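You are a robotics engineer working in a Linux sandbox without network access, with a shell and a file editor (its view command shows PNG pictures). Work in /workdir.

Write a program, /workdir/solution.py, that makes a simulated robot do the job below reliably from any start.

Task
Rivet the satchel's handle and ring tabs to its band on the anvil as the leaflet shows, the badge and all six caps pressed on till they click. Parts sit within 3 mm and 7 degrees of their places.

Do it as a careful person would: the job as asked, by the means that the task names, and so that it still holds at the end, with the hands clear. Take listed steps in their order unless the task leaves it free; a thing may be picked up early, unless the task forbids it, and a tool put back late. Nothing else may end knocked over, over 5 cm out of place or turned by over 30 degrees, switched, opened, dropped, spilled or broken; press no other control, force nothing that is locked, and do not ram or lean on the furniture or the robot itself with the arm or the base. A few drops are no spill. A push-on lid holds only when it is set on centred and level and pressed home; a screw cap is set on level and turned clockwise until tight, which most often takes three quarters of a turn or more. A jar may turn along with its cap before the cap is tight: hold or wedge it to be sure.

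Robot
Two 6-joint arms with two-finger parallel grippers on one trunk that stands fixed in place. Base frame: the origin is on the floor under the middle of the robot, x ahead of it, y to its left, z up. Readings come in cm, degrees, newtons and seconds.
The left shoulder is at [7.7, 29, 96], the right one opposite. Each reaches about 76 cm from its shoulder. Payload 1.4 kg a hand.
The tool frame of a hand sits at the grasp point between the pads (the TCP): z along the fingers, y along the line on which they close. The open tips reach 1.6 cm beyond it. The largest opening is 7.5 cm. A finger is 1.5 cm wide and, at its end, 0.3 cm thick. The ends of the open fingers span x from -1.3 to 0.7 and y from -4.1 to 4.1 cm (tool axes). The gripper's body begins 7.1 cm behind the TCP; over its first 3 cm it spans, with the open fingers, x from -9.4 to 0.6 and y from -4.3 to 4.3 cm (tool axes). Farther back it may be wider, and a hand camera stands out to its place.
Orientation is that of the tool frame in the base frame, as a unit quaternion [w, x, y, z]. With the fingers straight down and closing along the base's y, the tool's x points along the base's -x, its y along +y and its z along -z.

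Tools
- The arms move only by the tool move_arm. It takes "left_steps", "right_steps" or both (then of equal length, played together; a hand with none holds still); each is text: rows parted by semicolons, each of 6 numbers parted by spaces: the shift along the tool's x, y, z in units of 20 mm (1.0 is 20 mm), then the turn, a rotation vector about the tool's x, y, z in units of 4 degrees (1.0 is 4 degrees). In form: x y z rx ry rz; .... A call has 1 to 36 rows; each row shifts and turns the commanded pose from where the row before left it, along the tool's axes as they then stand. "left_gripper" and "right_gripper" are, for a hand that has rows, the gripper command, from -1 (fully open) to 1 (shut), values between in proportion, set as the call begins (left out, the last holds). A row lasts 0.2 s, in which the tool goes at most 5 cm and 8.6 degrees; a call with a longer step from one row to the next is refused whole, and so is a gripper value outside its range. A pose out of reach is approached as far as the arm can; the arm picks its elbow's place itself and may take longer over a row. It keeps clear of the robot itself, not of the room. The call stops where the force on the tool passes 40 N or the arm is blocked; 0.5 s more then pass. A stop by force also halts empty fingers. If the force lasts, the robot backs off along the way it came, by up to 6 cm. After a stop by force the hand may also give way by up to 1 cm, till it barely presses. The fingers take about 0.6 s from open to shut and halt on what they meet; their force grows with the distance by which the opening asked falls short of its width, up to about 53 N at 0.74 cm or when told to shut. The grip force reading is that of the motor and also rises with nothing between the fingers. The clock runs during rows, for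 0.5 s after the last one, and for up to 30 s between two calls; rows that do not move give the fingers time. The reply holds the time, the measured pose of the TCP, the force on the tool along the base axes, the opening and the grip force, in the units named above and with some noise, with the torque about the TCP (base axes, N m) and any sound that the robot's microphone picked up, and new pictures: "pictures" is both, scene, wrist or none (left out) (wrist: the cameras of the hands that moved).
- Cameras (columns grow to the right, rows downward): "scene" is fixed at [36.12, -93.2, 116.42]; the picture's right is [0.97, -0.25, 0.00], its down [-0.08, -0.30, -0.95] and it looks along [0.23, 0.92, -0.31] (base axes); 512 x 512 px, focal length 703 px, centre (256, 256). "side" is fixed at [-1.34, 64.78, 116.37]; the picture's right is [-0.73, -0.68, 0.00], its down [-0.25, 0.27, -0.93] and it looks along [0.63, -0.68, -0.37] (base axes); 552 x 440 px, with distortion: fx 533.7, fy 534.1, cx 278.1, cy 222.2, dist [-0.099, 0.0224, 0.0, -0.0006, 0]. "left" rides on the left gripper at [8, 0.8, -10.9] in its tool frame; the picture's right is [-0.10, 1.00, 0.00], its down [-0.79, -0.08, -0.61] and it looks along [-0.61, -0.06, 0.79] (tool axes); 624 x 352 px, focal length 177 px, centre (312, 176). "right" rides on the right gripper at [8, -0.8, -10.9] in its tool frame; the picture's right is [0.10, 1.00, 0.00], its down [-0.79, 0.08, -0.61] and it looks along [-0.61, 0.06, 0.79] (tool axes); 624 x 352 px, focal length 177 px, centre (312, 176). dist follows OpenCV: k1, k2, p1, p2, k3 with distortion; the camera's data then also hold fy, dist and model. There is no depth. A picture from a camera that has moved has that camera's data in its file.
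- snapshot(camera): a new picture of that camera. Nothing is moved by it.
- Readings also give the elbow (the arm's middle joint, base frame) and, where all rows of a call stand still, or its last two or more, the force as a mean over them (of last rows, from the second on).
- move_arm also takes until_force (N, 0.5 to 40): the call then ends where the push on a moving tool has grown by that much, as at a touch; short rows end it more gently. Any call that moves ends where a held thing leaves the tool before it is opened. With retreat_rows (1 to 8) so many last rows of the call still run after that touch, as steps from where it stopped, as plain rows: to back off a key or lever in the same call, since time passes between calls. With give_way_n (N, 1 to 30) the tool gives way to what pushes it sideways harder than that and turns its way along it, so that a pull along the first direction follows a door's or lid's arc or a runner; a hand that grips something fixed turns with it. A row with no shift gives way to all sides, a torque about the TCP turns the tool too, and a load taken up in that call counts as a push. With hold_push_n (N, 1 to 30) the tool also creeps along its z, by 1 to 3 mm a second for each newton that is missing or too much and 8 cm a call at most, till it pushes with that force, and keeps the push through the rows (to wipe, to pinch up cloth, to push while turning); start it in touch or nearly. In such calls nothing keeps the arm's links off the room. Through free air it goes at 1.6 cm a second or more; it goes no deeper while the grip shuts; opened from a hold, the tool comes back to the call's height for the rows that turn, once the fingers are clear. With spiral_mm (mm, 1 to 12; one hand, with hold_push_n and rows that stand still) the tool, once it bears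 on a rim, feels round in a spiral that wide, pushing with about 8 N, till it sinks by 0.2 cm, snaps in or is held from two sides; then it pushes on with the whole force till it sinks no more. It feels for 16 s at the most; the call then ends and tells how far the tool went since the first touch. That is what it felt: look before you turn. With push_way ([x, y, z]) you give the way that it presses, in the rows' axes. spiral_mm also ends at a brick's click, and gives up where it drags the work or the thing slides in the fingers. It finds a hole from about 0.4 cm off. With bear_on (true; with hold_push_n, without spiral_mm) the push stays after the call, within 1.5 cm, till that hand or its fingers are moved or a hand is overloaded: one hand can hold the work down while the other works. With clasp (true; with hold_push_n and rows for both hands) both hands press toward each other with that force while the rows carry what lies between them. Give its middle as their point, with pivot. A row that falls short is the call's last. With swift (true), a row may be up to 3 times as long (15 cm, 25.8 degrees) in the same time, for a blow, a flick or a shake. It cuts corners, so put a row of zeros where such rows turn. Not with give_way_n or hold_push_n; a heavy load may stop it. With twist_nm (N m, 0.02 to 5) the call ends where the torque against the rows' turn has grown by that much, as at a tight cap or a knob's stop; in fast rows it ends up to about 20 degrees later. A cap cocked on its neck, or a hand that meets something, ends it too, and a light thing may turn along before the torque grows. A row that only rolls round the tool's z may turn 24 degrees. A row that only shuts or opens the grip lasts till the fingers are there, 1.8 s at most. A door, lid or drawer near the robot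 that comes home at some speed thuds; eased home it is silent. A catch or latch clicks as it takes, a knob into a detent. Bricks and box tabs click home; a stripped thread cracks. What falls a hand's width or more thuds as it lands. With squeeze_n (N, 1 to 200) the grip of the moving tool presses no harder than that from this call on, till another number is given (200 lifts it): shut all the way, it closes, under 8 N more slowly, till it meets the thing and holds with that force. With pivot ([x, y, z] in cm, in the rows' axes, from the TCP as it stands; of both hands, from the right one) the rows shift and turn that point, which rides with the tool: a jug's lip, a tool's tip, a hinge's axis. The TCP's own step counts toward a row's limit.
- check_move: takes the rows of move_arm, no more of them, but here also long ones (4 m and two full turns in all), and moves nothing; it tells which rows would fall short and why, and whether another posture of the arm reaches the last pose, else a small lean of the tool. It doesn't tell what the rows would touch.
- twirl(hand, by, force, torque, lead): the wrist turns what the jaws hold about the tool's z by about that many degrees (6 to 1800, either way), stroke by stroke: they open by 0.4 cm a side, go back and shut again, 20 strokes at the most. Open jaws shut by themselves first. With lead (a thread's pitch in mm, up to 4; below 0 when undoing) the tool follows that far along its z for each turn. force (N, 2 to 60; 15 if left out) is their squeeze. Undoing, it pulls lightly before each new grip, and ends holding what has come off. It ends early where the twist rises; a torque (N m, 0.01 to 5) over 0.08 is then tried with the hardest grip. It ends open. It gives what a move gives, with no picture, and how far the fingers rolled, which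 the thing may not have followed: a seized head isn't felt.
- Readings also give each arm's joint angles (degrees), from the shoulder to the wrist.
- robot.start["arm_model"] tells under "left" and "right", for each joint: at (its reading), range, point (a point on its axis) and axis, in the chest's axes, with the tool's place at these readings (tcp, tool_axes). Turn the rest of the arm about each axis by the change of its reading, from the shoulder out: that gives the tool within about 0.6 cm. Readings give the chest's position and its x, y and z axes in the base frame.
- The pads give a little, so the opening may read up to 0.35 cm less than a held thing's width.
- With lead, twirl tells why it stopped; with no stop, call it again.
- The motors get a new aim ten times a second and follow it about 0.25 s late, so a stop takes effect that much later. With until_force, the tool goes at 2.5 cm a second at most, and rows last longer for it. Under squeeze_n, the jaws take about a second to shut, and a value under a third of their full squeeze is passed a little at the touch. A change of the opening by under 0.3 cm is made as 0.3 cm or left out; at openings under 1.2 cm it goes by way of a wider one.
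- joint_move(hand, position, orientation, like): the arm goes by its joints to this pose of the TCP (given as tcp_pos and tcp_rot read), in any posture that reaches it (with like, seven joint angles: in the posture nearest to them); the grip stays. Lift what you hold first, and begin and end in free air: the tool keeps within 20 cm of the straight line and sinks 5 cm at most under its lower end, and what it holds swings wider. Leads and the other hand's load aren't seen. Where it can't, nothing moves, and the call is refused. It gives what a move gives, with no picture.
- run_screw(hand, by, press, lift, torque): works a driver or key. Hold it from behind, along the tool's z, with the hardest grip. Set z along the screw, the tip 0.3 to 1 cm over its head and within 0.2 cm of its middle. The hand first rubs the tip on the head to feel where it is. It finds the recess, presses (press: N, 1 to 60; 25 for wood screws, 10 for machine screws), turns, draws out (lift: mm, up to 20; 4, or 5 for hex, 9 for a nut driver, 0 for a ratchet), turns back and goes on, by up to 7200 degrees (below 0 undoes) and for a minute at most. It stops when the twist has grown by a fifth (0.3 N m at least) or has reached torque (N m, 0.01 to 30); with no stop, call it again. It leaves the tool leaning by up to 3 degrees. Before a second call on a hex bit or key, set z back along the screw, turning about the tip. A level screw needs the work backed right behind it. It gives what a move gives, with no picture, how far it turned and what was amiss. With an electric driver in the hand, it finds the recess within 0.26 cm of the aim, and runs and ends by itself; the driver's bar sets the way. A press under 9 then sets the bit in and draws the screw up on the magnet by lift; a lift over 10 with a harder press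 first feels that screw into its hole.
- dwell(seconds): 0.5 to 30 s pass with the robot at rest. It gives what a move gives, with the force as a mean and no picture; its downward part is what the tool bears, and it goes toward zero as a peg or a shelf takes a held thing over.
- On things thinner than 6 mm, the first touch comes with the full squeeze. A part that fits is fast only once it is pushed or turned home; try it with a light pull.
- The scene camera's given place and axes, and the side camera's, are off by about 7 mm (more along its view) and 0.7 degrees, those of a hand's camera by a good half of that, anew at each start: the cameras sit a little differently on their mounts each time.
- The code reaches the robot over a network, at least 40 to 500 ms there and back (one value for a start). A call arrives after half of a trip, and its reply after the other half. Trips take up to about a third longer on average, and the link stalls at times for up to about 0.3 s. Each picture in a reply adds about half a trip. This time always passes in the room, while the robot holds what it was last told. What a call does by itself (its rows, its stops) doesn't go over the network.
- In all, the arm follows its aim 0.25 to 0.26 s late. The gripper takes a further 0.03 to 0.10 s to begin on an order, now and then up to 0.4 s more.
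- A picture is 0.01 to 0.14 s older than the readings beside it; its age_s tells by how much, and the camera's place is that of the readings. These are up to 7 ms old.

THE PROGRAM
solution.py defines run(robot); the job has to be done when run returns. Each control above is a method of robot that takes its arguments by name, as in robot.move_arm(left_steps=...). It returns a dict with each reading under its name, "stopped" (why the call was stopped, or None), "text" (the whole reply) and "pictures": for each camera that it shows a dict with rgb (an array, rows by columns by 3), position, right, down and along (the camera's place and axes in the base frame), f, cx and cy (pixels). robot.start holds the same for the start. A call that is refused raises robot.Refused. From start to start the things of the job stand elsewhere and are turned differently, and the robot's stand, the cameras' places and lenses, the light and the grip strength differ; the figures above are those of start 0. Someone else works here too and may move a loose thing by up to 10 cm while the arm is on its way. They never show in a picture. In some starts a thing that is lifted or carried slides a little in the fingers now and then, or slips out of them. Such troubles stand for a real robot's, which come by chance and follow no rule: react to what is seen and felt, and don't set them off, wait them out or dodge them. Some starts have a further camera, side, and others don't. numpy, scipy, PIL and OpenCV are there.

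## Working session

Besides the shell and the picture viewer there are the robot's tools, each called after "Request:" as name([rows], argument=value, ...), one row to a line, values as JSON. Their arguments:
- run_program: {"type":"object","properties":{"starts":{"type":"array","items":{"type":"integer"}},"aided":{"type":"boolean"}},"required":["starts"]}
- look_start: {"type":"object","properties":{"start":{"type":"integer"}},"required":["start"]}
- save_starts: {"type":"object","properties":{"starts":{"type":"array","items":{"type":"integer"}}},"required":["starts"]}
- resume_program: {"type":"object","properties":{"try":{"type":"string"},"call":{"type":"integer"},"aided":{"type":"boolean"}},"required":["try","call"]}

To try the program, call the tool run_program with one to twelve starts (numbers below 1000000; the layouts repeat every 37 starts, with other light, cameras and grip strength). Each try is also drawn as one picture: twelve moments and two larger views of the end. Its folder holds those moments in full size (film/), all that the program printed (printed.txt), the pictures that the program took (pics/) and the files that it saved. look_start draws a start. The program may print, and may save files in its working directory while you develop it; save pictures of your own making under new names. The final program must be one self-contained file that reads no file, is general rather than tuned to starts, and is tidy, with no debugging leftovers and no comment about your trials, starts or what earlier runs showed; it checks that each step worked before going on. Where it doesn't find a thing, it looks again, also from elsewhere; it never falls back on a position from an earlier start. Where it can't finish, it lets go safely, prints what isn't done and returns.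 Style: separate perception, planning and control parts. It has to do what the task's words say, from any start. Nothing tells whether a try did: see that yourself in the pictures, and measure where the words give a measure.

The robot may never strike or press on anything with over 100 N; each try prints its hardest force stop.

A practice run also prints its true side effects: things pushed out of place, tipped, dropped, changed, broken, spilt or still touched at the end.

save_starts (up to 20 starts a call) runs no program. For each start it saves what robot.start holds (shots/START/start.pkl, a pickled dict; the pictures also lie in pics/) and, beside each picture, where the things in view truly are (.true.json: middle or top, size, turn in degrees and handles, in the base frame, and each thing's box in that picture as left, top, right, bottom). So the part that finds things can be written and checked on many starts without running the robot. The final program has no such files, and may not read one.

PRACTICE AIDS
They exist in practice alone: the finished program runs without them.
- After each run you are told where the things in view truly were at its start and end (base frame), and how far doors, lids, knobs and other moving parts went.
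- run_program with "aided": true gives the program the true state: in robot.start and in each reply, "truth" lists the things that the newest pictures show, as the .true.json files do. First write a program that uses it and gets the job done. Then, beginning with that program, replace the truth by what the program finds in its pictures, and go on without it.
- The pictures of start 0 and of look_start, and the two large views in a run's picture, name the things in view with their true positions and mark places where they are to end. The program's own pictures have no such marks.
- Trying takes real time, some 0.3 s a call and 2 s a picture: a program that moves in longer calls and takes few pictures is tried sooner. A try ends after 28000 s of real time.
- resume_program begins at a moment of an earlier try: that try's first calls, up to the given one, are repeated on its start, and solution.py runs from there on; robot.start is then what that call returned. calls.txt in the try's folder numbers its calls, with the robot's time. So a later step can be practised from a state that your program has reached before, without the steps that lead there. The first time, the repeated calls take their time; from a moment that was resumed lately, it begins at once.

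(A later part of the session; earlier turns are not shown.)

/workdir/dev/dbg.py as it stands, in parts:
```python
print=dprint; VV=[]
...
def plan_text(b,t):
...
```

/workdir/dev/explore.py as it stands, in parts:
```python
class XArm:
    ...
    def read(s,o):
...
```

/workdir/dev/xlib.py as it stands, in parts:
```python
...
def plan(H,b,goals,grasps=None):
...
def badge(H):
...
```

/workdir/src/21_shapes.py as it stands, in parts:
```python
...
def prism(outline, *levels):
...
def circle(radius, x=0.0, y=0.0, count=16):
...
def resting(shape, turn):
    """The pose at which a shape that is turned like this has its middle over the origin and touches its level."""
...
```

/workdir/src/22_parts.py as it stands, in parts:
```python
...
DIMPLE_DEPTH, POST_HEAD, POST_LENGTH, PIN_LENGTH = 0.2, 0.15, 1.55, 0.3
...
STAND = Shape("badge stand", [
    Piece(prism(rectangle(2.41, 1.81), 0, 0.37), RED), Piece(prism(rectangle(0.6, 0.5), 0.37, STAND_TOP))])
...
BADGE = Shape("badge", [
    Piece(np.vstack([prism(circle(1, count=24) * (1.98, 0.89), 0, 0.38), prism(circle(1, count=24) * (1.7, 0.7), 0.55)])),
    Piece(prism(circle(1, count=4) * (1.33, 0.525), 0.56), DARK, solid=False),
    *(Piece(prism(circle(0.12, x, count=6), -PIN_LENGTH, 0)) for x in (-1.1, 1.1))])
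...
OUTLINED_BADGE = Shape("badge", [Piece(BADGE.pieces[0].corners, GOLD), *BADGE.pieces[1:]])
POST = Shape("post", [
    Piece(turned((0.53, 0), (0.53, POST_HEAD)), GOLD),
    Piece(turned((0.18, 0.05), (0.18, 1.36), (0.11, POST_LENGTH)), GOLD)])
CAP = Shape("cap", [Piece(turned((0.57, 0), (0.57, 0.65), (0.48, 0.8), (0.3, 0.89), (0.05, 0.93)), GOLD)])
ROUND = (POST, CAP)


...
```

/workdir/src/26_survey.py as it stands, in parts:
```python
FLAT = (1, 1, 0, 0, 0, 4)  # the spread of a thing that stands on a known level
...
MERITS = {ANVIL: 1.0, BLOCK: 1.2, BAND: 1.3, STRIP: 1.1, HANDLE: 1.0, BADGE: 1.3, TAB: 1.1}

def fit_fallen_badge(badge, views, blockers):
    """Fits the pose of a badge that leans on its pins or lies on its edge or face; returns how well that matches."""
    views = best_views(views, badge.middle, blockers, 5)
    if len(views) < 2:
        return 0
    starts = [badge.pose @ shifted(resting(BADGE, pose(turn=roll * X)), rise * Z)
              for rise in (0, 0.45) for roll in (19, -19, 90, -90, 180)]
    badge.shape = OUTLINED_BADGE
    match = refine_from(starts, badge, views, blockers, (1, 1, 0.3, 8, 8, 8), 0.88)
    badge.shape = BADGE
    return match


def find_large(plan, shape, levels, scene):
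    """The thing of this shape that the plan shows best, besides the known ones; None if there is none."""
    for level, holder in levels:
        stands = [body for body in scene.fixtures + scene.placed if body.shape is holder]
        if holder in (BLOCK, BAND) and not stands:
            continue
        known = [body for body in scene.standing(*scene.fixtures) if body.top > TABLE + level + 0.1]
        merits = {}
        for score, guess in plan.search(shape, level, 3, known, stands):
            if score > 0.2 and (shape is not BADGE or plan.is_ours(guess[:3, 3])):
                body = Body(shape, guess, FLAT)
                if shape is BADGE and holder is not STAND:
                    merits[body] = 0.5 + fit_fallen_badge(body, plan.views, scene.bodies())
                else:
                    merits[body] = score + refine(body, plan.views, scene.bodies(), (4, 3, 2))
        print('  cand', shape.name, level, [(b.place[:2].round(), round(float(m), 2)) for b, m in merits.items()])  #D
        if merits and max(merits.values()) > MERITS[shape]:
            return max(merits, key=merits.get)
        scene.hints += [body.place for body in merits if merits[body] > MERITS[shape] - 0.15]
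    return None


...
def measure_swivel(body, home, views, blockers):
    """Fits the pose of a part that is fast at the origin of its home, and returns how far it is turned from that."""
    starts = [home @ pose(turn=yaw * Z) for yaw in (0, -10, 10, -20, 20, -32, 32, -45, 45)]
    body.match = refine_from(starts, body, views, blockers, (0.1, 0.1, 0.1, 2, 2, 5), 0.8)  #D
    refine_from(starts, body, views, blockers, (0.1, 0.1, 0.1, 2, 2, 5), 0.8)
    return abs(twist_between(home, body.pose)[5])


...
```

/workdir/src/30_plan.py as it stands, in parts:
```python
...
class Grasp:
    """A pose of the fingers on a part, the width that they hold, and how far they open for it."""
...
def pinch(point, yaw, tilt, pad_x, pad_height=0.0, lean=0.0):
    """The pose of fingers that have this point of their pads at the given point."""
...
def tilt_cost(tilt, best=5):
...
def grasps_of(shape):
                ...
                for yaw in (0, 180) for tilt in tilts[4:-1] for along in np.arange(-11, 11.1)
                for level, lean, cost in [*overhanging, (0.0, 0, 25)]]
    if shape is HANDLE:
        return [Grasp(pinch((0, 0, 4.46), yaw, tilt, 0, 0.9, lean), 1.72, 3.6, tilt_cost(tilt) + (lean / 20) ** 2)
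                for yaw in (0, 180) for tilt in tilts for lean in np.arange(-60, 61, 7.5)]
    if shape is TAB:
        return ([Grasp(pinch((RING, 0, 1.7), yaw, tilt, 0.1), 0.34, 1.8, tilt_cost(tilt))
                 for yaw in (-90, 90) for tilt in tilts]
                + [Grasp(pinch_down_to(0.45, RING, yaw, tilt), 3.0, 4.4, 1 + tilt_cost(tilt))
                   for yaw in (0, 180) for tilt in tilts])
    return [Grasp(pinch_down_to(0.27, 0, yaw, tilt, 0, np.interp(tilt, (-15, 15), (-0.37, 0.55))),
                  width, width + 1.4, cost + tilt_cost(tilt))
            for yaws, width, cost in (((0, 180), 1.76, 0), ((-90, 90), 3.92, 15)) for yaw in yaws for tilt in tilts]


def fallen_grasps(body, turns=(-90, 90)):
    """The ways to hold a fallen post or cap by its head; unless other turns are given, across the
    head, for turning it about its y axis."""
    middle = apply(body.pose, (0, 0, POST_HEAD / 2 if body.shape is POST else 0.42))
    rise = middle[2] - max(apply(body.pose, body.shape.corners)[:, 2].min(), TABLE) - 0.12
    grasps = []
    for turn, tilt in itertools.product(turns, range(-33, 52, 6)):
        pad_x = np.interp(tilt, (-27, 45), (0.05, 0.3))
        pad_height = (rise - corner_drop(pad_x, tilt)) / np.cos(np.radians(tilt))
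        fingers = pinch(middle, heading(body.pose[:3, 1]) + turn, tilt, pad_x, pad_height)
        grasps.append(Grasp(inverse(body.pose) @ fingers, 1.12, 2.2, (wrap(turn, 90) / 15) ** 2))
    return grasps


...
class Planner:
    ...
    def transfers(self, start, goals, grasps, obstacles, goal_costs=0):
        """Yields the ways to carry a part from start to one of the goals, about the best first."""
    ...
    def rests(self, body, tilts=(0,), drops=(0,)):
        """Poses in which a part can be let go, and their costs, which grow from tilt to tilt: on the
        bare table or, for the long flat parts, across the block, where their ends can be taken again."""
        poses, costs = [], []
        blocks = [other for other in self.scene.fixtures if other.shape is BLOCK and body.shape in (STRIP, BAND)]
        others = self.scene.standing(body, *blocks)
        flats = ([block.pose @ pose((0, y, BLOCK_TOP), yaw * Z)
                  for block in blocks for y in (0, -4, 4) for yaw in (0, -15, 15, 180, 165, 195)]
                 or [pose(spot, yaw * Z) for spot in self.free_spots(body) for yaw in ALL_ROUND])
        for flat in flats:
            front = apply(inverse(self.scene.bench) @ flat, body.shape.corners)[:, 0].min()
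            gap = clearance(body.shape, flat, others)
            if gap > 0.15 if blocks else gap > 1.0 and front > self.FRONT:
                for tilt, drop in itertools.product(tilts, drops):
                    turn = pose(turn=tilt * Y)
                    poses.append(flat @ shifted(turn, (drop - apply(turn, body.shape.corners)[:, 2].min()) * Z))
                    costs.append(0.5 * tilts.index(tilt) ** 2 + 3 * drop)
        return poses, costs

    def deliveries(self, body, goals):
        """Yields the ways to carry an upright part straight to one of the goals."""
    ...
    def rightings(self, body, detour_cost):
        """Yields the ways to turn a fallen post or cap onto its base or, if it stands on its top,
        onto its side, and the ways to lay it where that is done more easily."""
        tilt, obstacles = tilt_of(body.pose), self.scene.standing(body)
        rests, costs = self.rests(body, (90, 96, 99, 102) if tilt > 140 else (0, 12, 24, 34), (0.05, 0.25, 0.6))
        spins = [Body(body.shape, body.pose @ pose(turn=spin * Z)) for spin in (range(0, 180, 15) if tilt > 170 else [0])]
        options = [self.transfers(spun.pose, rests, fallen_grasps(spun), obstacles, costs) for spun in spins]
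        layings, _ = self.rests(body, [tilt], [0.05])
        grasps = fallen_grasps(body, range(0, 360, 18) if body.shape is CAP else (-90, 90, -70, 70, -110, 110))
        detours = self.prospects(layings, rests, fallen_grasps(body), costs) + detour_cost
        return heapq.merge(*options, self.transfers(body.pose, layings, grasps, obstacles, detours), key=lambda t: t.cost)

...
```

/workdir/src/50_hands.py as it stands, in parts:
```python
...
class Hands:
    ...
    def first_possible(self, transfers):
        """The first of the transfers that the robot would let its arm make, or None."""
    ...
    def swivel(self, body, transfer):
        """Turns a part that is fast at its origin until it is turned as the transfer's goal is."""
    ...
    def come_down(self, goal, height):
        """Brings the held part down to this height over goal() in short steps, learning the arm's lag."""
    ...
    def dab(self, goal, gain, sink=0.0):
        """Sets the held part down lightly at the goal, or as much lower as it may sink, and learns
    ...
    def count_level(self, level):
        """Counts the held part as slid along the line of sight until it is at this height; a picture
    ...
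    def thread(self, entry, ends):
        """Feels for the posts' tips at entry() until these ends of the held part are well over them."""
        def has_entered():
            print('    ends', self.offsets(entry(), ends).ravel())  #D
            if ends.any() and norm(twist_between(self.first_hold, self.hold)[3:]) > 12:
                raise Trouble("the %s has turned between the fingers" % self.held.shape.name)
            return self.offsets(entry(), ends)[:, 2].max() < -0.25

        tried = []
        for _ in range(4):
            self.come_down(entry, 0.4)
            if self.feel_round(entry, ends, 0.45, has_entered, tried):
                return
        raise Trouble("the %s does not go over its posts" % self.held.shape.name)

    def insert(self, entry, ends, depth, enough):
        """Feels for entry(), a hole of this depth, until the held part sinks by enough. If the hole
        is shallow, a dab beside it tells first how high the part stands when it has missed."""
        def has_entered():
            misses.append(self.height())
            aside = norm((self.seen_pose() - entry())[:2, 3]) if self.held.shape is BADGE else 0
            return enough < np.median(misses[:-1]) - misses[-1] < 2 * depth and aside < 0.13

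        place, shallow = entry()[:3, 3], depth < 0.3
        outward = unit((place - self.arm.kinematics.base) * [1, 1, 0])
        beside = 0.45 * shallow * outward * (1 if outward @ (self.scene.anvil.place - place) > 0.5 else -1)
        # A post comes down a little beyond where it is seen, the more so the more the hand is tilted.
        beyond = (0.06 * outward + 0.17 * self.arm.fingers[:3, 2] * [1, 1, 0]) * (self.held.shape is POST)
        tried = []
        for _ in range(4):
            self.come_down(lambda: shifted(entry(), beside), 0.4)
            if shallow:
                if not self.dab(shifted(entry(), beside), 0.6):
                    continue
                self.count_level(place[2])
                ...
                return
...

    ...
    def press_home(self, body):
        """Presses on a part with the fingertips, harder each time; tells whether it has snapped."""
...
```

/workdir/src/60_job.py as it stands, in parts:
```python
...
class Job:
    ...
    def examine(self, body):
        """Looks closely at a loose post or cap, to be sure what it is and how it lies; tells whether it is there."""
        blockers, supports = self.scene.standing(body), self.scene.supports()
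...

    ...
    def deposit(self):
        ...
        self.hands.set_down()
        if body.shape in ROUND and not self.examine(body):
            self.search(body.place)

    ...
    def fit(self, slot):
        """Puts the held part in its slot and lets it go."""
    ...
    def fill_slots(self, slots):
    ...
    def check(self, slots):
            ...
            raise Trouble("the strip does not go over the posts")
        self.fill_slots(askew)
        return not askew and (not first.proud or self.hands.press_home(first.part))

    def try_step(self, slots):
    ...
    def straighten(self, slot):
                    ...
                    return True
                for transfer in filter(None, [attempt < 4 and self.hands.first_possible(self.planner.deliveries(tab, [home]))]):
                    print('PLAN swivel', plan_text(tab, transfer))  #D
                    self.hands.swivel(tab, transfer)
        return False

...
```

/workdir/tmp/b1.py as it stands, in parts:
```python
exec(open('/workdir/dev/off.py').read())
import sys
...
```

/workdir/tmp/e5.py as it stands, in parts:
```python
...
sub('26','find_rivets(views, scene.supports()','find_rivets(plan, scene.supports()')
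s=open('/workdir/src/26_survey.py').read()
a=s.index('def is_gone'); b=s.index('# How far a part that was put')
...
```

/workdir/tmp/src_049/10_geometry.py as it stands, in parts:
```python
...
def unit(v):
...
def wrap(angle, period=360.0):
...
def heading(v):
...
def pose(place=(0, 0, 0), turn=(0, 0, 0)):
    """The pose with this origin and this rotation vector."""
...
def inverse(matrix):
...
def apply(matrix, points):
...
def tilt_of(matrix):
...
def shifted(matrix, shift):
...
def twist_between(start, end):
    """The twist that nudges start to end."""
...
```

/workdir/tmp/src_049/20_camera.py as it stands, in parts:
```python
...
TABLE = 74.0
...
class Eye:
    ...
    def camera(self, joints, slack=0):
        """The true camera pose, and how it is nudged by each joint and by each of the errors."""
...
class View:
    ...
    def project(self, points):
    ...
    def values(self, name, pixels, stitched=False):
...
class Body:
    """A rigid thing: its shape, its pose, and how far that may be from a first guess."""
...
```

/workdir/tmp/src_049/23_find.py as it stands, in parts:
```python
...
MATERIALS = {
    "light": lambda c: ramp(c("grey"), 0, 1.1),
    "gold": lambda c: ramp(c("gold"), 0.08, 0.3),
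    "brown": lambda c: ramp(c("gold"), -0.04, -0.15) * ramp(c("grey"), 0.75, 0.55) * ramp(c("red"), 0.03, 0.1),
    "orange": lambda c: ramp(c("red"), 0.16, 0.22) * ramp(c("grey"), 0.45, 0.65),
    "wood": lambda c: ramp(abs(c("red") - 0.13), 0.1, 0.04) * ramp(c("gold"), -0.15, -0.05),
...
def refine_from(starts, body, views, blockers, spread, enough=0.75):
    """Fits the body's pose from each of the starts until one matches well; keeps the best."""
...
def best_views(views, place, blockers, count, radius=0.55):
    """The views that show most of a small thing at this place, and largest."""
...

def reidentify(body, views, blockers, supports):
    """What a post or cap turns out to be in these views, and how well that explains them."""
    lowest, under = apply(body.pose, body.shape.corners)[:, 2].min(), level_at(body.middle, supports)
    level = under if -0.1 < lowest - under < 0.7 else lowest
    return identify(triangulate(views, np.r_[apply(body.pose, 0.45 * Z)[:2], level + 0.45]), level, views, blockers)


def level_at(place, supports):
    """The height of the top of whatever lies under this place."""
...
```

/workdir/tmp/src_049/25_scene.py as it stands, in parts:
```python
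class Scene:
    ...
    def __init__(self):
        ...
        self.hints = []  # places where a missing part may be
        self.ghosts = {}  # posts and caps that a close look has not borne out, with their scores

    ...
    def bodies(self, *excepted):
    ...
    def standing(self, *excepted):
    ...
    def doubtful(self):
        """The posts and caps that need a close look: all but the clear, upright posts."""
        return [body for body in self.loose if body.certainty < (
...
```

```bash
cd /workdir && python3 - <<'E'
import sys; sys.path.insert(0,'/workdir/dev'); from sub import sub
s=open('src/26_survey.py').read()
a=s.index('def fit_fallen_badge'); b=s.index('def find_large')
s=s[:a]+'''def badge_likeness(badge, views):
    """How green a badge's face is and how brassy its back, in the views that show them; from 0 to 1."""
    total = weights = 0.01
    for view in views:
        facing = unit(view.camera[:3, 3] - badge.middle) @ badge.pose[:3, 2]
        probes = apply(badge.pose, prism(circle(1, count=8) * (0.6, 0.2), 0.56 * (facing > 0)))
        colours = functools.partial(channel, view.values("rgb", view.project(probes)))
        green, gold = MATERIALS["green"](colours), MATERIALS["gold"](colours)
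        total += facing ** 2 * np.mean(green if facing > 0 else gold * (1 - green))
        weights += facing ** 2
    return total / weights


def fit_fallen_badge(badge, views, blockers):
    """Fits the pose of a badge that leans on its pins or lies on its edge or face; returns its merit."""
    views, place, fits = best_views(views, badge.middle, blockers, 5), badge.pose, []
    badge.shape = OUTLINED_BADGE
    for roll in (19, -19, 90, -90, 180):
        starts = [place @ shifted(resting(BADGE, pose(turn=roll * X)), rise * Z) for rise in (0, 0.45)]
        match = refine_from(starts, badge, views, blockers, (1, 1, 0.3, 8, 8, 8), 0.88)
        fits.append((match + 0.7 * badge_likeness(badge, views) * (len(views) > 1), badge.pose))
        print('     roll', roll, badge.place, 'tilt %.0f match %.2f like %.2f' % (tilt_of(badge.pose), match, badge_likeness(badge, views)))  #D
    merit, badge.pose = max(fits, key=lambda fit: fit[0])
    badge.shape = BADGE
    return merit


'''+s[b:]
s=s.replace("merits[body] = 0.5 + fit_fallen_badge(","merits[body] = fit_fallen_badge(")
open('src/26_survey.py','w').write(s)
E
for a in "049_start79 442 470" "046_start62 496 511" "050_start60 374 400"; do echo "=== $a"; ls runs/${a%% *}/v | tr -d '.pkl' | awk -v lo=$(echo $a|cut -d' ' -f2) -v hi=$(echo $a|cut -d' ' -f3) '$1+0>=lo && $1+0<=hi' | tr '\n' ' '; echo; done; grep -n "b1.py" ~/.bash_history 2>/dev/null | tail; grep -n "TROUBLE\|^ANVIL" runs/046_start48/dev.txt runs/045_start10/dev.txt runs/049_start79/dev.txt runs/050_start60/dev.txt | cut -c1-130 | head -40
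```

```text
=== 049_start79 442 470
0445 0447 0450 0452 0454 0457 0459 0461 0463 0466 0468 0470 
=== 046_start62 496 511
0496 0499 0502 0505 0508 0511 
=== 050_start60 374 400
0376 0378 0380 0383 0385 0387 0390 0392 0395 0397 0400 
runs/046_start48/dev.txt:19:ANVIL [46.79  4.55 74.  ] 90.4 call 100 cpu 46 mem ['181580', '167792']
runs/046_start48/dev.txt:35:ANVIL [46.79  4.55 74.  ] 90.4 call 183 cpu 69 mem ['193824', '181596']
runs/046_start48/dev.txt:288:TROUBLE the badge does not go into its place call 452
runs/046_start48/dev.txt:353:TROUBLE a badge is not where it should be call 522
runs/046_start48/dev.txt:376:ANVIL [46.79  4.55 74.  ] 90.4 call 612 cpu 177 mem ['197904', '178160']
runs/046_start48/dev.txt:400:ANVIL [46.79  4.55 74.  ] 90.4 call 702 cpu 218 mem ['197904', '175844']
runs/046_start48/dev.txt:424:ANVIL [46.79  4.55 74.  ] 90.4 call 792 cpu 259 mem ['197904', '174308']
runs/046_start48/dev.txt:428:ANVIL [46.79  4.55 74.  ] 90.4 call 799 cpu 262 mem ['197904', '159272']
runs/046_start48/dev.txt:433:TROUBLE a badge is not where it should be call 802
runs/046_start48/dev.txt:456:ANVIL [46.79  4.55 74.  ] 90.4 call 894 cpu 303 mem ['197904', '173720']
runs/046_start48/dev.txt:460:ANVIL [46.79  4.55 74.  ] 90.4 call 901 cpu 306 mem ['197904', '159328']
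runs/046_start48/dev.txt:465:TROUBLE a badge is not where it should be call 904
runs/046_start48/dev.txt:478:ANVIL [46.79  4.55 74.  ] 90.4 call 948 cpu 325 mem ['197904', '162272']
runs/046_start48/dev.txt:568:TROUBLE the badge does not go into its place call 1010
runs/046_start48/dev.txt:629:TROUBLE a badge is not where it should be call 1093
runs/045_start10/dev.txt:10:ANVIL [42.56 -6.03 74.  ] 89.8 call 58 cpu 47 mem ['181384', '157272']
runs/045_start10/dev.txt:12:ANVIL [42.56 -6.03 74.  ] 89.8 call 58 cpu 47 mem ['181384', '157272']
runs/045_start10/dev.txt:18:TROUBLE a post is not where it should be call 61
runs/045_start10/dev.txt:21:ANVIL [42.56 -6.03 74.  ] 89.8 call 75 cpu 53 mem ['181384', '159860']
runs/045_start10/dev.txt:198:TROUBLE a badge is not where it should be call 313
runs/045_start10/dev.txt:203:ANVIL [42.56 -6.03 74.  ] 89.8 call 327 cpu 96 mem ['181384', '160704']
runs/045_start10/dev.txt:208:TROUBLE a badge is not where it should be call 330
runs/045_start10/dev.txt:231:ANVIL [42.56 -6.03 74.  ] 89.8 call 421 cpu 125 mem ['193640', '173812']
runs/045_start10/dev.txt:255:ANVIL [42.56 -6.03 74.  ] 89.8 call 513 cpu 159 mem ['194128', '173812']
runs/045_start10/dev.txt:279:ANVIL [42.56 -6.03 74.  ] 89.8 call 605 cpu 193 mem ['195416', '176636']
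runs/045_start10/dev.txt:283:ANVIL [42.56 -6.03 74.  ] 89.8 call 611 cpu 195 mem ['195416', '160064']
runs/045_start10/dev.txt:291:TROUBLE a badge is not where it should be call 621
runs/045_start10/dev.txt:307:TROUBLE the right arm was stopped on its way call 637
runs/045_start10/dev.txt:428:TROUBLE the right arm was stopped on its way call 758
runs/045_start10/dev.txt:549:TROUBLE the right arm was stopped on its way call 879
runs/045_start10/dev.txt:670:TROUBLE the right arm was stopped on its way call 1000
runs/049_start79/dev.txt:19:ANVIL [57.15  3.82 74.  ] 90.0 call 102 cpu 78 mem ['181924', '168040']
runs/049_start79/dev.txt:21:ANVIL [57.15  3.82 74.  ] 90.0 call 102 cpu 78 mem ['181924', '168040']
runs/049_start79/dev.txt:94:TROUBLE the post does not go into its place call 188
runs/049_start79/dev.txt:284:TROUBLE a badge is not where it should be call 442
runs/049_start79/dev.txt:315:ANVIL [57.15  3.82 74.  ] 90.0 call 525 cpu 190 mem ['199484', '173048']
runs/049_start79/dev.txt:347:ANVIL [57.15  3.82 74.  ] 90.0 call 606 cpu 245 mem ['199484', '175212']
runs/049_start79/dev.txt:349:TROUBLE no badge can be taken up call 606
runs/049_start79/dev.txt:380:ANVIL [57.15  3.82 74.  ] 90.0 call 688 cpu 302 mem ['199484', '176236']
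runs/049_start79/dev.txt:382:TROUBLE no badge can be taken up call 688
```

```bash
cd /workdir && cat > tmp/b4.sh <<'E'
for a in "049_start79 442 525" "046_start62 496 511" "050_start60 374 460" "046_start48 512 612" "045_start10 305 421"; do echo "=== $a"; python3 tmp/b1.py $a 2>&1 | cut -c1-150; cp tmp/a.png tmp/a_${a%% *}.png; done
E
sh tmp/b4.sh > tmp/o1.txt; grep -v "roll" tmp/o1.txt | awk '!/^    \[/ || $NF>0.9' | head -120
```

```text
=== 049_start79 442 525
  cand badge 1.4 [(array([44., -1.]), 0.62)]
    [44.95 -1.33 74.58] tilt 27 1.57
  cand badge 0 [(array([45., -1.]), 1.57)]
3 (array([44.95, -1.33, 74.58]), np.float64(27.47105101427782), np.float64(65.1680165425804)) 1.9s
  cand badge 1.4 [(array([45., -0.]), 0.59)]
    [44.92 -1.33 74.57] tilt 26 1.60
  cand badge 0 [(array([45., -1.]), 1.6)]
6 (array([44.92, -1.33, 74.57]), np.float64(26.257532929274934), np.float64(65.29003946107461)) 2.4s
  cand badge 1.4 [(array([45., -0.]), 0.64)]
    [44.92 -1.33 74.57] tilt 26 1.60
  cand badge 0 [(array([45., -1.]), 1.6)]
9 (array([44.92, -1.33, 74.57]), np.float64(26.257532929274934), np.float64(65.29003946107461)) 2.8s
  cand badge 1.4 [(array([45., -0.]), 0.62)]
    [44.92 -1.33 74.57] tilt 26 1.60
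  cand badge 0 [(array([45., -1.]), 1.6)]
27 (array([44.92, -1.33, 74.57]), np.float64(26.257532929274934), np.float64(65.29003946107461)) 3.8s
=== 046_start62 496 511
  cand badge 1.4 []
  cand badge 0 [(array([34.,  2.]), 0.68)]
  cand badge 3.0500000000000003 [(array([ 56., -14.]), 0.3), (array([57., -7.]), 0.15), (array([60., -9.]), 0.32)]
3 None 4.7s
  cand badge 1.4 []
  cand badge 0 [(array([34.,  3.]), 0.74)]
  cand badge 3.0500000000000003 [(array([ 56., -14.]), 0.24), (array([57., -8.]), 0.19), (array([ 62., -10.]), 0.43)]
6 None 6.8s
=== 050_start60 374 460
  cand badge 1.4 []
  cand badge 0 []
    [43.17  4.91 77.91] tilt 90 1.41
  cand badge 3.0500000000000003 [(array([43.,  5.]), 1.41), (array([39., -2.]), 0.15), (array([38., -4.]), 0.16)]
3 (array([43.17,  4.91, 77.91]), np.float64(90.43002242766214), np.float64(72.94274280626009)) 4.4s
  cand badge 1.4 []
  cand badge 0 [(array([ 45., -15.]), 0.0)]
    [43.12  4.89 77.93] tilt 90 1.38
  cand badge 3.0500000000000003 [(array([43.,  5.]), 1.38), (array([39., -4.]), 0.17), (array([39., -1.]), 0.11)]
6 (array([43.12,  4.89, 77.93]), np.float64(89.9432156804127), np.float64(74.05744552721012)) 6.1s
  cand badge 1.4 []
  cand badge 0 [(array([ 45., -15.]), 0.0)]
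    [43.12  4.89 77.93] tilt 90 1.38
  cand badge 3.0500000000000003 [(array([43.,  5.]), 1.38), (array([37., -2.]), 0.09), (array([40., -1.]), 0.08)]
9 (array([43.12,  4.89, 77.93]), np.float64(89.9432156804127), np.float64(74.05744552721012)) 6.5s
  cand badge 1.4 []
  cand badge 0 []
    [43.12  4.89 77.93] tilt 90 1.37
  cand badge 3.0500000000000003 [(array([43.,  5.]), 1.37), (array([39., -1.]), 0.1), (array([38., -3.]), 0.17)]
33 (array([43.12,  4.89, 77.93]), np.float64(89.9917381993628), np.float64(73.96344899610914)) 8.4s
=== 046_start48 512 612
  cand badge 1.4 []
  cand badge 0 []
  cand badge 3.0500000000000003 [(array([48.,  0.]), 0.45), (array([33.,  2.]), 0.74)]
3 None 2.9s
  cand badge 1.4 []
  cand badge 0 []
  cand badge 3.0500000000000003 [(array([48., -0.]), 0.33), (array([38., -1.]), 0.15)]
6 None 4.1s
  cand badge 1.4 []
    [53.17 -1.8  74.27] tilt 73 1.26
  cand badge 0 [(array([53., -2.]), 1.26)]
  cand badge 3.0500000000000003 [(array([48., -0.]), 0.2)]
9 None 4.9s
  cand badge 1.4 []
    [53.13 -1.58 74.26] tilt 15 1.13
  cand badge 0 [(array([53., -2.]), 1.13)]
  cand badge 3.0500000000000003 [(array([53.,  4.]), 0.37), (array([51., -2.]), 0.2)]
34 None 9.1s
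=== 045_start10 305 421
  cand badge 1.4 []
  cand badge 0 [(array([ 36., -34.]), 0.0)]
  cand badge 3.0500000000000003 [(array([ 46., -17.]), 0.51), (array([ 46., -14.]), 0.45), (array([39., -4.]), 0.48)]
3 None 3.8s
  cand badge 1.4 []
    [38.78 -7.02 74.  ] tilt 173 1.68
  cand badge 0 [(array([ 36., -34.]), 0.0), (array([39., -7.]), 1.68)]
6 (array([38.78, -7.02, 74.  ]), np.float64(172.9389039189179), np.float64(97.56856094584816)) 2.0s
  cand badge 1.4 []
    [38.77 -7.02 74.  ] tilt 173 1.68
  cand badge 0 [(array([39., -7.]), 1.68)]
9 (array([38.77, -7.02, 74.  ]), np.float64(173.30741611538178), np.float64(97.70314935240248)) 2.0s
  cand badge 1.4 []
    [38.49 -6.13 75.  ] tilt 138 1.41
  cand badge 0 [(array([38., -6.]), 1.41)]
41 (array([38.49, -6.13, 75.  ]), np.float64(138.4793810722671), np.float64(91.8325720314)) 4.6s
```

```bash
cd /workdir && awk '/=== 046_start48/,/=== 045_start10/' tmp/o1.txt | grep -v "like 0.0" | grep "5[23]\.\|cand\|None" | head -40; awk '/=== 045_start10/,0' tmp/o1.txt | grep "roll" | grep " \[3[89]" | head -20; python3 - <<'E'
import cv2,numpy as np
ims=[cv2.imread('/workdir/tmp/a_%s.png'%n) for n in ('049_start79','046_start62','050_start60','046_start48','045_start10')]
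w=max(i.shape[1] for i in ims)
cv2.imwrite('/workdir/tmp/a.png',np.vstack([np.pad(i,((0,0),(0,w-i.shape[1]),(0,0))) for i in ims]))
E
```

```text
  cand badge 1.4 []
  cand badge 0 []
  cand badge 3.0500000000000003 [(array([48.,  0.]), 0.45), (array([33.,  2.]), 0.74)]
3 None 2.9s
  cand badge 1.4 []
  cand badge 0 []
  cand badge 3.0500000000000003 [(array([48., -0.]), 0.33), (array([38., -1.]), 0.15)]
6 None 4.1s
  cand badge 1.4 []
     roll 90 [53.17 -1.8  74.27] tilt 73 match 0.76 like 0.72
     roll 180 [53.08 -1.58 74.66] tilt 157 match 0.79 like 0.39
    [53.17 -1.8  74.27] tilt 73 1.26
  cand badge 0 [(array([53., -2.]), 1.26)]
  cand badge 3.0500000000000003 [(array([48., -0.]), 0.2)]
9 None 4.9s
  cand badge 1.4 []
     roll 19 [53.13 -1.58 74.26] tilt 15 match 0.61 like 0.75
     roll -19 [53.14 -1.57 74.28] tilt 18 match 0.61 like 0.74
     roll 90 [52.98 -1.16 74.76] tilt 105 match 0.33 like 0.55
     roll -90 [53.11 -1.59 75.06] tilt 90 match 0.28 like 0.35
     roll 180 [53.06 -1.47 74.66] tilt 164 match 0.69 like 0.32
    [53.13 -1.58 74.26] tilt 15 1.13
  cand badge 0 [(array([53., -2.]), 1.13)]
     roll 90 [52.85  4.   77.8 ] tilt 86 match 0.08 like 0.41
     roll 180 [53.01  3.91 78.11] tilt 178 match 0.13 like 0.17
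    [52.85  4.   77.8 ] tilt 86 0.37
  cand badge 3.0500000000000003 [(array([53.,  4.]), 0.37), (array([51., -2.]), 0.2)]
34 None 9.1s
     roll 19 [38.33 -3.79 77.39] tilt 31 match 0.21 like 0.01
     roll -19 [38.51 -3.71 77.86] tilt 29 match 0.16 like 0.01
     roll 90 [38.09 -4.1  77.9 ] tilt 84 match 0.21 like 0.02
     roll -90 [38.44 -3.92 78.58] tilt 93 match 0.13 like 0.02
     roll 180 [38.55 -3.93 77.34] tilt 167 match 0.22 like 0.37
     roll 19 [38.82 -6.75 73.94] tilt 20 match 0.57 like 0.01
     roll -19 [38.8  -6.63 74.09] tilt 34 match 0.58 like 0.01
     roll 90 [38.61 -5.46 75.4 ] tilt 87 match 0.43 like 0.31
     roll -90 [38.75 -6.62 74.15] tilt 49 match 0.55 like 0.02
     roll 180 [38.78 -7.02 74.  ] tilt 173 match 0.98 like 1.00
     roll 19 [38.81 -6.68 74.  ] tilt 20 match 0.58 like 0.01
     roll -19 [38.8  -6.62 74.09] tilt 34 match 0.57 like 0.01
     roll 90 [38.58 -5.5  75.4 ] tilt 90 match 0.47 like 0.54
     roll -90 [38.75 -6.63 74.15] tilt 49 match 0.54 like 0.02
     roll 180 [38.77 -7.02 74.  ] tilt 173 match 0.98 like 1.00
     roll 19 [38.75 -6.19 74.73] tilt 36 match 0.47 like 0.00
     roll -19 [38.72 -6.12 74.76] tilt 46 match 0.50 like 0.00
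     roll 90 [38.44 -6.17 74.94] tilt 110 match 0.63 like 1.00
     roll -90 [38.67 -6.15 74.81] tilt 53 match 0.52 like 0.00
     roll 180 [38.49 -6.13 75.  ] tilt 138 match 0.71 like 1.00
```

View /workdir/tmp/a.png

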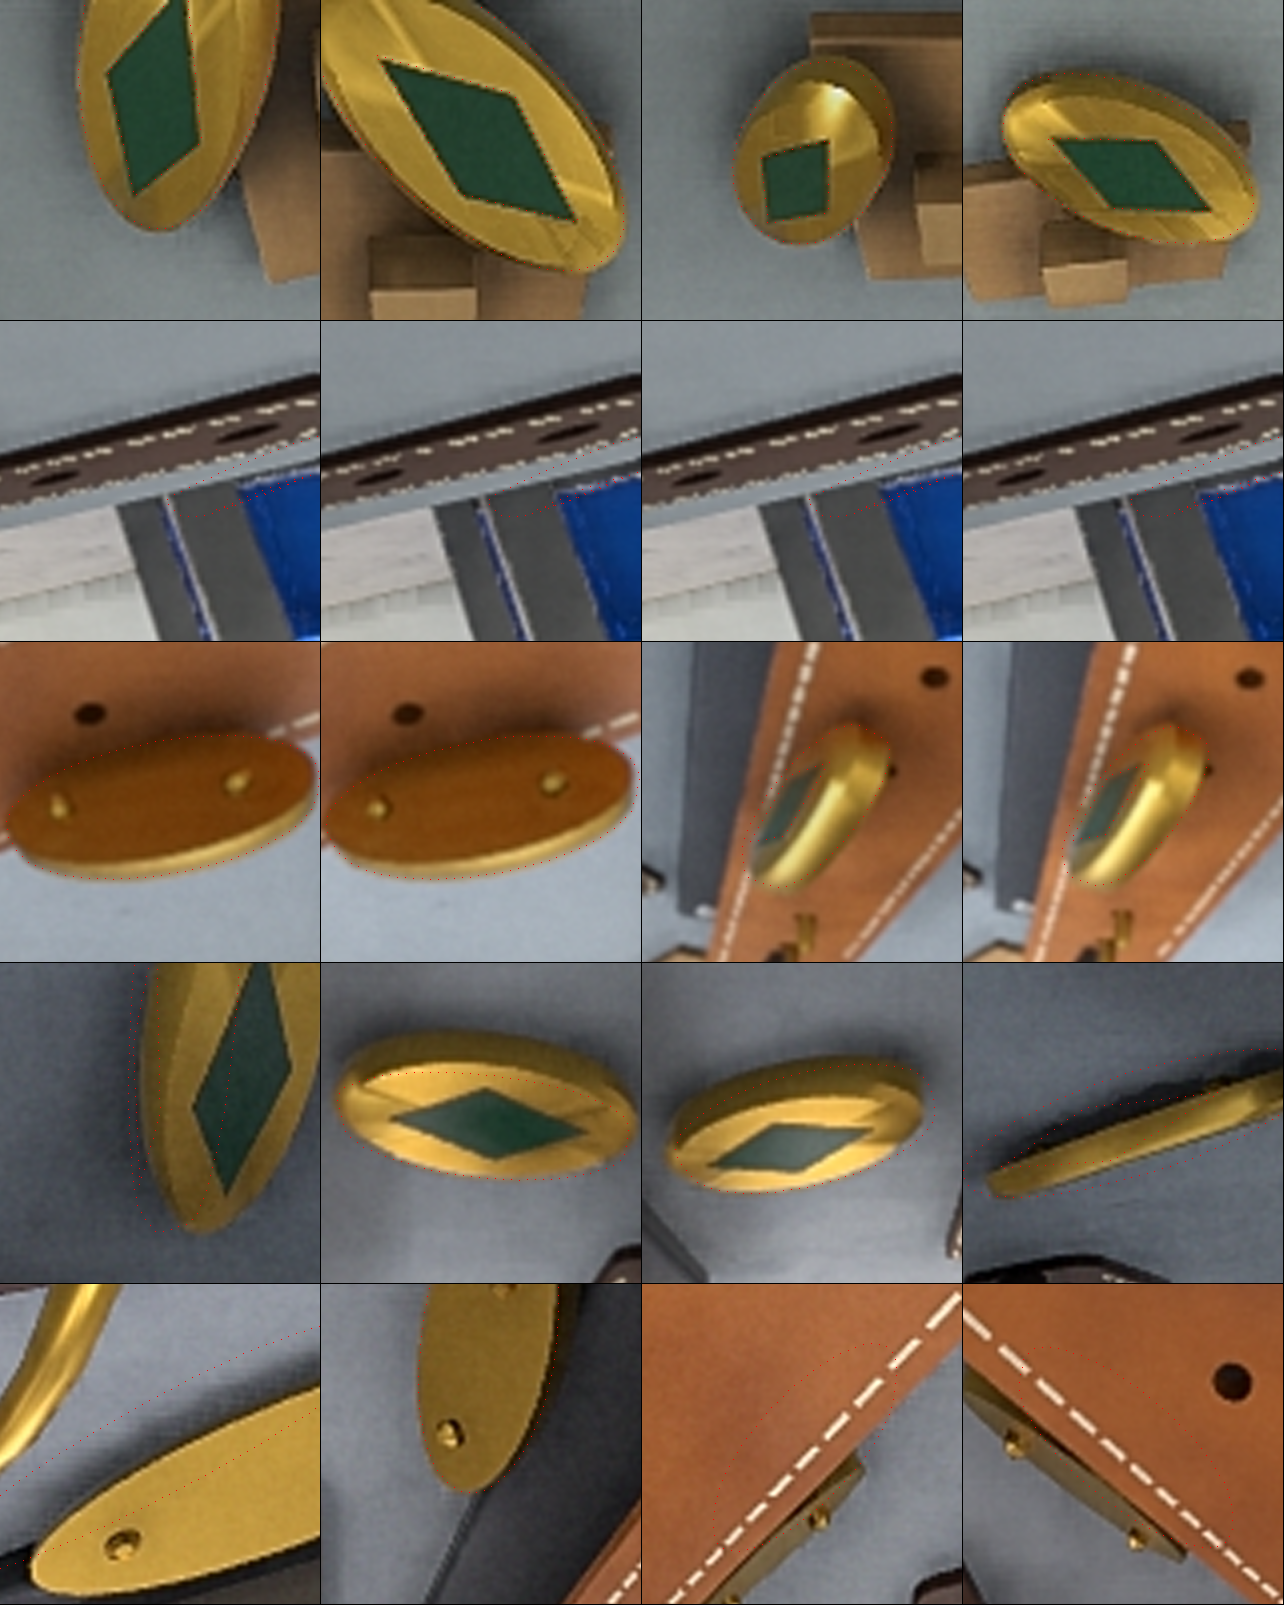

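```bash
cd /workdir && grep -n "class Body" -A32 src/20_camera.py && python3 - <<'E'
import sys; sys.path.insert(0,'/workdir/dev'); from sub import sub
s=open('src/26_survey.py').read()
a=s.index('def badge_likeness'); b=s.index('def find_large')
s=s[:a]+s[b:]
open('src/26_survey.py','w').write(s)
sub('26','''                body = Body(shape, guess, FLAT)
                if shape is BADGE and holder is not STAND:
                    merits[body] = fit_fallen_badge(body, plan.views, scene.bodies())
                else:
''','''                if shape is BADGE and holder is not STAND:
                    score, body = identify_badge(guess, plan.views, scene.bodies())
                    merits[body], body.certainty = MERITS[BADGE] + score - 0.45, score
                else:
                    body = Body(shape, guess, FLAT)
''')
sub('26','''        known = [body for body in scene.standing(*scene.fixtures) if body.top > TABLE + level + 0.1]
''','''        known = [body for body in scene.standing(*scene.fixtures) if body.top > TABLE + level + 0.1]
        known += [ghost for ghost in scene.ghosts if ghost.shape is shape and holder is not STAND]
''')
sub('23','''def reidentify(body, views, blockers, supports):
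    """What a post or cap turns out to be in these views, and how well that explains them."""
    lowest, under = apply(body.pose, body.shape.corners)[:, 2].min(), level_at(body.middle, supports)
    level = under if -0.1 < lowest - under < 0.7 else lowest
''','''def badge_likeness(badge, views):
    """How green a badge's face is and how brassy its back, in the views that show them; from 0 to 1."""
    total, weights = 0, 0.01
    for view in views:
        facing = unit(view.camera[:3, 3] - badge.middle) @ badge.pose[:3, 2]
        probes = apply(badge.pose, prism(circle(1, count=8) * (0.6, 0.2), 0.56 * (facing > 0)))
        colours = functools.partial(channel, view.values("rgb", view.project(probes)))
        green, gold = MATERIALS["green"](colours), MATERIALS["gold"](colours)
        total += facing ** 2 * np.mean(green if facing > 0 else gold * (1 - green))
        weights += facing ** 2
    return total / weights


def identify_badge(flat, views, blockers):
    """The badge, on its pins, its edge or its face, that best explains the views over this level pose."""
    views, options = best_views(views, flat[:3, 3] + 0.5 * Z, blockers, 5), [(0, flat)]
    for roll in (19, -19, 90, -90, 180) if len(views) > 1 else ():
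        badge = Body(OUTLINED_BADGE, flat)
        starts = [flat @ shifted(resting(BADGE, pose(turn=roll * X)), rise * Z) for rise in (0, 0.45)]
        match = refine_from(starts, badge, views, blockers, (1, 1, 0.3, 8, 8, 8), 0.88)
        options.append((match + 0.7 * badge_likeness(badge, views) - 0.55, badge.pose))
        print('     roll', roll, badge.place, 'tilt %.0f match %.2f like %.2f' % (tilt_of(badge.pose), match, badge_likeness(badge, views)))  #D
    score, best = max(options, key=lambda pair: pair[0])
    return score, Body(BADGE, best)


def reidentify(body, views, blockers, supports):
    """What a small part turns out to be in these views, and how well that explains them."""
    lowest, under = apply(body.pose, body.shape.corners)[:, 2].min(), level_at(body.middle, supports)
    level = under if -0.1 < lowest - under < 0.7 else lowest
    if body.shape is BADGE:
        return identify_badge(pose((*body.middle[:2], level), heading(body.pose[:3, 0]) * Z), views, blockers)
''')
sub('25','"""The posts and caps that need a close look: all but the clear, upright posts."""','"""The small parts that need a close look: a fallen badge, the caps, and all but the clear, upright posts."""')
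sub('25','self.ghosts = {}  # posts and caps that','self.ghosts = {}  # small parts that')
sub('60','"""Looks closely at a loose post or cap, to be sure','"""Looks closely at a loose small part, to be sure')
sub('60','if body.shape in ROUND and not self.examine(body):','if body.shape in SMALL and not self.examine(body):')
sub('22','ROUND = (POST, CAP)\n','ROUND, SMALL = (POST, CAP), (POST, CAP, BADGE)\n')
# righting
sub('30','''def fallen_grasps(body, turns=(-90, 90)):
    """The ways to hold a fallen post or cap by its head; unless other turns are given, across the
    head, for turning it about its y axis."""
    middle = apply(body.pose, (0, 0, POST_HEAD / 2 if body.shape is POST else 0.42))
    rise = middle[2] - max(apply(body.pose, body.shape.corners)[:, 2].min(), TABLE) - 0.12
''','''# The line about which a small part is turned upright: its direction, its height in the part, and its length there.
AXLES = {POST: (Y, POST_HEAD / 2, 1.12), CAP: (Y, 0.42, 1.12), BADGE: (X, 0.19, 3.92)}


def fallen_grasps(body, turns=(-90, 90)):
    """The ways to hold a fallen small part; unless other turns are given, at the ends of its axle."""
    axle, height, width = AXLES[body.shape]
    middle = apply(body.pose, height * Z)
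    rise = min(middle[2] - max(apply(body.pose, body.shape.corners)[:, 2].min(), TABLE) - 0.12, 0.48)
''')
sub('30','''        fingers = pinch(middle, heading(body.pose[:3, 1]) + turn, tilt, pad_x, pad_height)
        grasps.append(Grasp(inverse(body.pose) @ fingers, 1.12, 2.2, (wrap(turn, 90) / 15) ** 2))''','''        fingers = pinch(middle, heading(body.pose[:3, :3] @ axle) + turn, tilt, pad_x, pad_height)
        grasps.append(Grasp(inverse(body.pose) @ fingers, width, width + 1.1, (wrap(turn, 90) / 15) ** 2))''')
sub('30','turn = pose(turn=tilt * Y)\n','turn = pose(turn=tilt * AXLES.get(body.shape, [Y])[0])\n')
sub('30','''        """Yields the ways to turn a fallen post or cap onto its base or, if it stands on its top,
        onto its side, and the ways to lay it where that is done more easily."""
        tilt, obstacles = tilt_of(body.pose), self.scene.standing(body)
        rests, costs = self.rests(body, (90, 96, 99, 102) if tilt > 140 else (0, 12, 24, 34), (0.05, 0.25, 0.6))
        spins = [Body(body.shape, body.pose @ pose(turn=spin * Z)) for spin in (range(0, 180, 15) if tilt > 170 else [0])]
        options = [self.transfers(spun.pose, rests, fallen_grasps(spun), obstacles, costs) for spun in spins]
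''','''        """Yields the ways to turn a fallen small part onto its base or, if it lies on its top,
        onto its side, and the ways to lay it where that is done more easily."""
        tilt, obstacles = tilt_of(body.pose), self.scene.standing(body)
        rests, costs = self.rests(body, (90, 96, 99, 102) if tilt > 125 else (0, 12, 24, 34), (0.05, 0.25, 0.6))
        spins = range(0, 180, 15) if tilt > 170 and body.shape is CAP else [0]
        twins = [Body(body.shape, body.pose @ pose(turn=spin * Z)) for spin in spins]
        options = [self.transfers(twin.pose, rests, fallen_grasps(twin), obstacles, costs) for twin in twins]
''')
sub('23','''    return score, Body(BADGE, best)
''','''    return score, Body(BADGE, best @ pose(turn=180 * (best[2, 1] < 0) * Z))  # always rolled the same way round
''')
# tab grasps, swivel
sub('30','3.0, 4.4, 1 + tilt_cost(tilt))','3.0, 4.4, 4 + tilt_cost(tilt))')
sub('60','''                for transfer in filter(None, [attempt < 4 and self.hands.first_possible(self.planner.deliveries(tab, [home]))]):
                    print('PLAN swivel', plan_text(tab, transfer))  #D
                    self.hands.swivel(tab, transfer)
''','''                pinches = (each for each in self.planner.deliveries(tab, [home]) if each.grasp.width < 1)
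                transfer = attempt < 4 and turn < np.inf and self.hands.first_possible(pinches)
                if transfer:
                    print('PLAN swivel', plan_text(tab, transfer))  #D
                    self.hands.swivel(tab, transfer)
''')
sub('26','''    """Fits the pose of a part that is fast at the origin of its home, and returns how far it is turned from that."""
    starts = [home @ pose(turn=yaw * Z) for yaw in (0, -10, 10, -20, 20, -32, 32, -45, 45)]
    body.match = refine_from(starts, body, views, blockers, (0.1, 0.1, 0.1, 2, 2, 5), 0.8)  #D
    refine_from(starts, body, views, blockers, (0.1, 0.1, 0.1, 2, 2, 5), 0.8)
    return abs(twist_between(home, body.pose)[5])
''','''    """Fits the pose of a part that is fast at the origin of its home; returns how far it is turned
    from that, or infinity if it is not to be seen."""
    starts = [home @ pose(turn=yaw * Z) for yaw in (0, -10, 10, -20, 20, -32, 32, -45, 45)]
    match = refine_from(starts, body, views, blockers, (0.1, 0.1, 0.1, 2, 2, 5), 0.8)
    body.match = match  #D
    return abs(twist_between(home, body.pose)[5]) if match > 0.33 else np.inf
''')
sub('60','''        self.fill_slots(askew)
        return not askew and (not first.proud or self.hands.press_home(first.part))
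''','''        if first.proud and not askew and not self.hands.press_home(first.part):
            askew = slots
        self.fill_slots(askew)
        return not askew
''')
sub('50','''        """Feels for entry(), a hole of this depth, until the held part sinks by enough. If the hole
        is shallow, a dab beside it tells first how high the part stands when it has missed."""''','''        """Feels for entry(), a hole of this depth, until the held part sinks by enough. If the hole
        is shallow or is not found at once, a dab beside it tells how high the part stands when it has missed."""''')
sub('50','''        beside = 0.45 * shallow * outward * (1 if outward @ (self.scene.anvil.place - place) > 0.5 else -1)
''','''        beside = (0.45 if shallow else 0.35) * outward * (1 if outward @ (self.scene.anvil.place - place) > 0.5 else -1)
''')
sub('50','''        for _ in range(4):
            self.come_down(lambda: shifted(entry(), beside), 0.4)
            if shallow:
                if not self.dab(shifted(entry(), beside), 0.6):
                    continue
                self.count_level(place[2])
            misses = [self.height() + place[2] - apply(self.arm.fingers, self.held.place)[2]]
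''','''        for probing in (shallow, True, True, True):
            self.come_down(lambda: shifted(entry(), beside * probing), 0.4)
            if probing and not self.dab(shifted(entry(), beside), 0.6):
                continue
            if shallow:
                self.count_level(place[2])
            misses = [self.height() + (0 if probing else place[2] - 0.08 - apply(self.arm.fingers, self.held.place)[2])]
''')
E
grep -n "sign\|wrap" src/30_plan.py | head; cat tmp/caps.py | head -40
```

```text
190:class Body:
191-    """A rigid thing: its shape, its pose, and how far that may be from a first guess."""
192-
193-    def __init__(self, shape, guess, spread=(0,) * 6):
194-        self.shape = shape
195-        self.pose = guess.copy()
196-        self.holder = None  # the eye of the hand that holds it; the pose is then in the tool frame
197-        self.berth = None  # where it last stood as a loose part
198-        self.sunk = -np.inf  # the level in its own frame under which a recess hides it
199-        self.certainty = np.inf  # how well a post or cap matched, until it has been looked at closely
200-        self.expect(spread)
201-
202-    def expect(self, spread, about=None):
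203-        """Takes the pose as the guess; the spread is along and round the axes of this frame, if one is given."""
204-        about = pose(self.place) if about is None else about
205-        lever = np.radians(np.cross(about[:3, 3] - self.place, np.eye(3)))
206-        moves = np.kron(np.eye(2), about[:3, :3].T) @ np.block([[np.eye(3), lever], [np.zeros((3, 3)), np.eye(3)]])
207-        self.guess, self.weights = self.pose.copy(), moves.T @ np.diag(np.maximum(spread, 1e-4) ** -2.0) @ moves
208-
209-    @property
210-    def place(self):
211-        return self.pose[:3, 3]
212-
213-    @property
214-    def middle(self):
215-        return apply(self.pose, self.shape.middle)
216-
217-    @property
218-    def top(self):
219-        return apply(self.pose, self.shape.outermost)[:, 2].max()
220-
221-
222-class Sighting:
21:    side = eye.kinematics.sign
139:        grasps.append(Grasp(inverse(body.pose) @ fingers, width, width + 1.1, (wrap(turn, 90) / 15) ** 2))
import glob,re,sys,numpy as np
vec=lambda l,k=1:np.array(l.split('[')[k].split(']')[0].split(),float)
R=[]
for d in sorted(sum([glob.glob('runs/%s_start*'%g) for g in sys.argv[1:]],[])):
    try: L=open(d+'/dev.txt').read().split('\n')
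    except: continue
    z=[]
    for l in L:
        s=l.strip()
        if s.startswith('PLAN'): z=[]
        if s.startswith('dab '): z.append(vec(l,2)[2])
        if s.startswith('SNAPHELD cap'): R.append((z[-1],s.split()[2],d[5:],np.round(z[:-1],2),s.split()[5]))
for r in sorted(R,key=lambda r:-r[0])[:34]: print(*r)
print(np.percentile([r[0] for r in R if r[1]=='True'],[1,5,25,50,75,95,99]),len(R))
M=np.concatenate([r[3] for r in R if r[1]=='True']); print(np.percentile(M,[1,5,25,50,75,95,99]),len(M))
```

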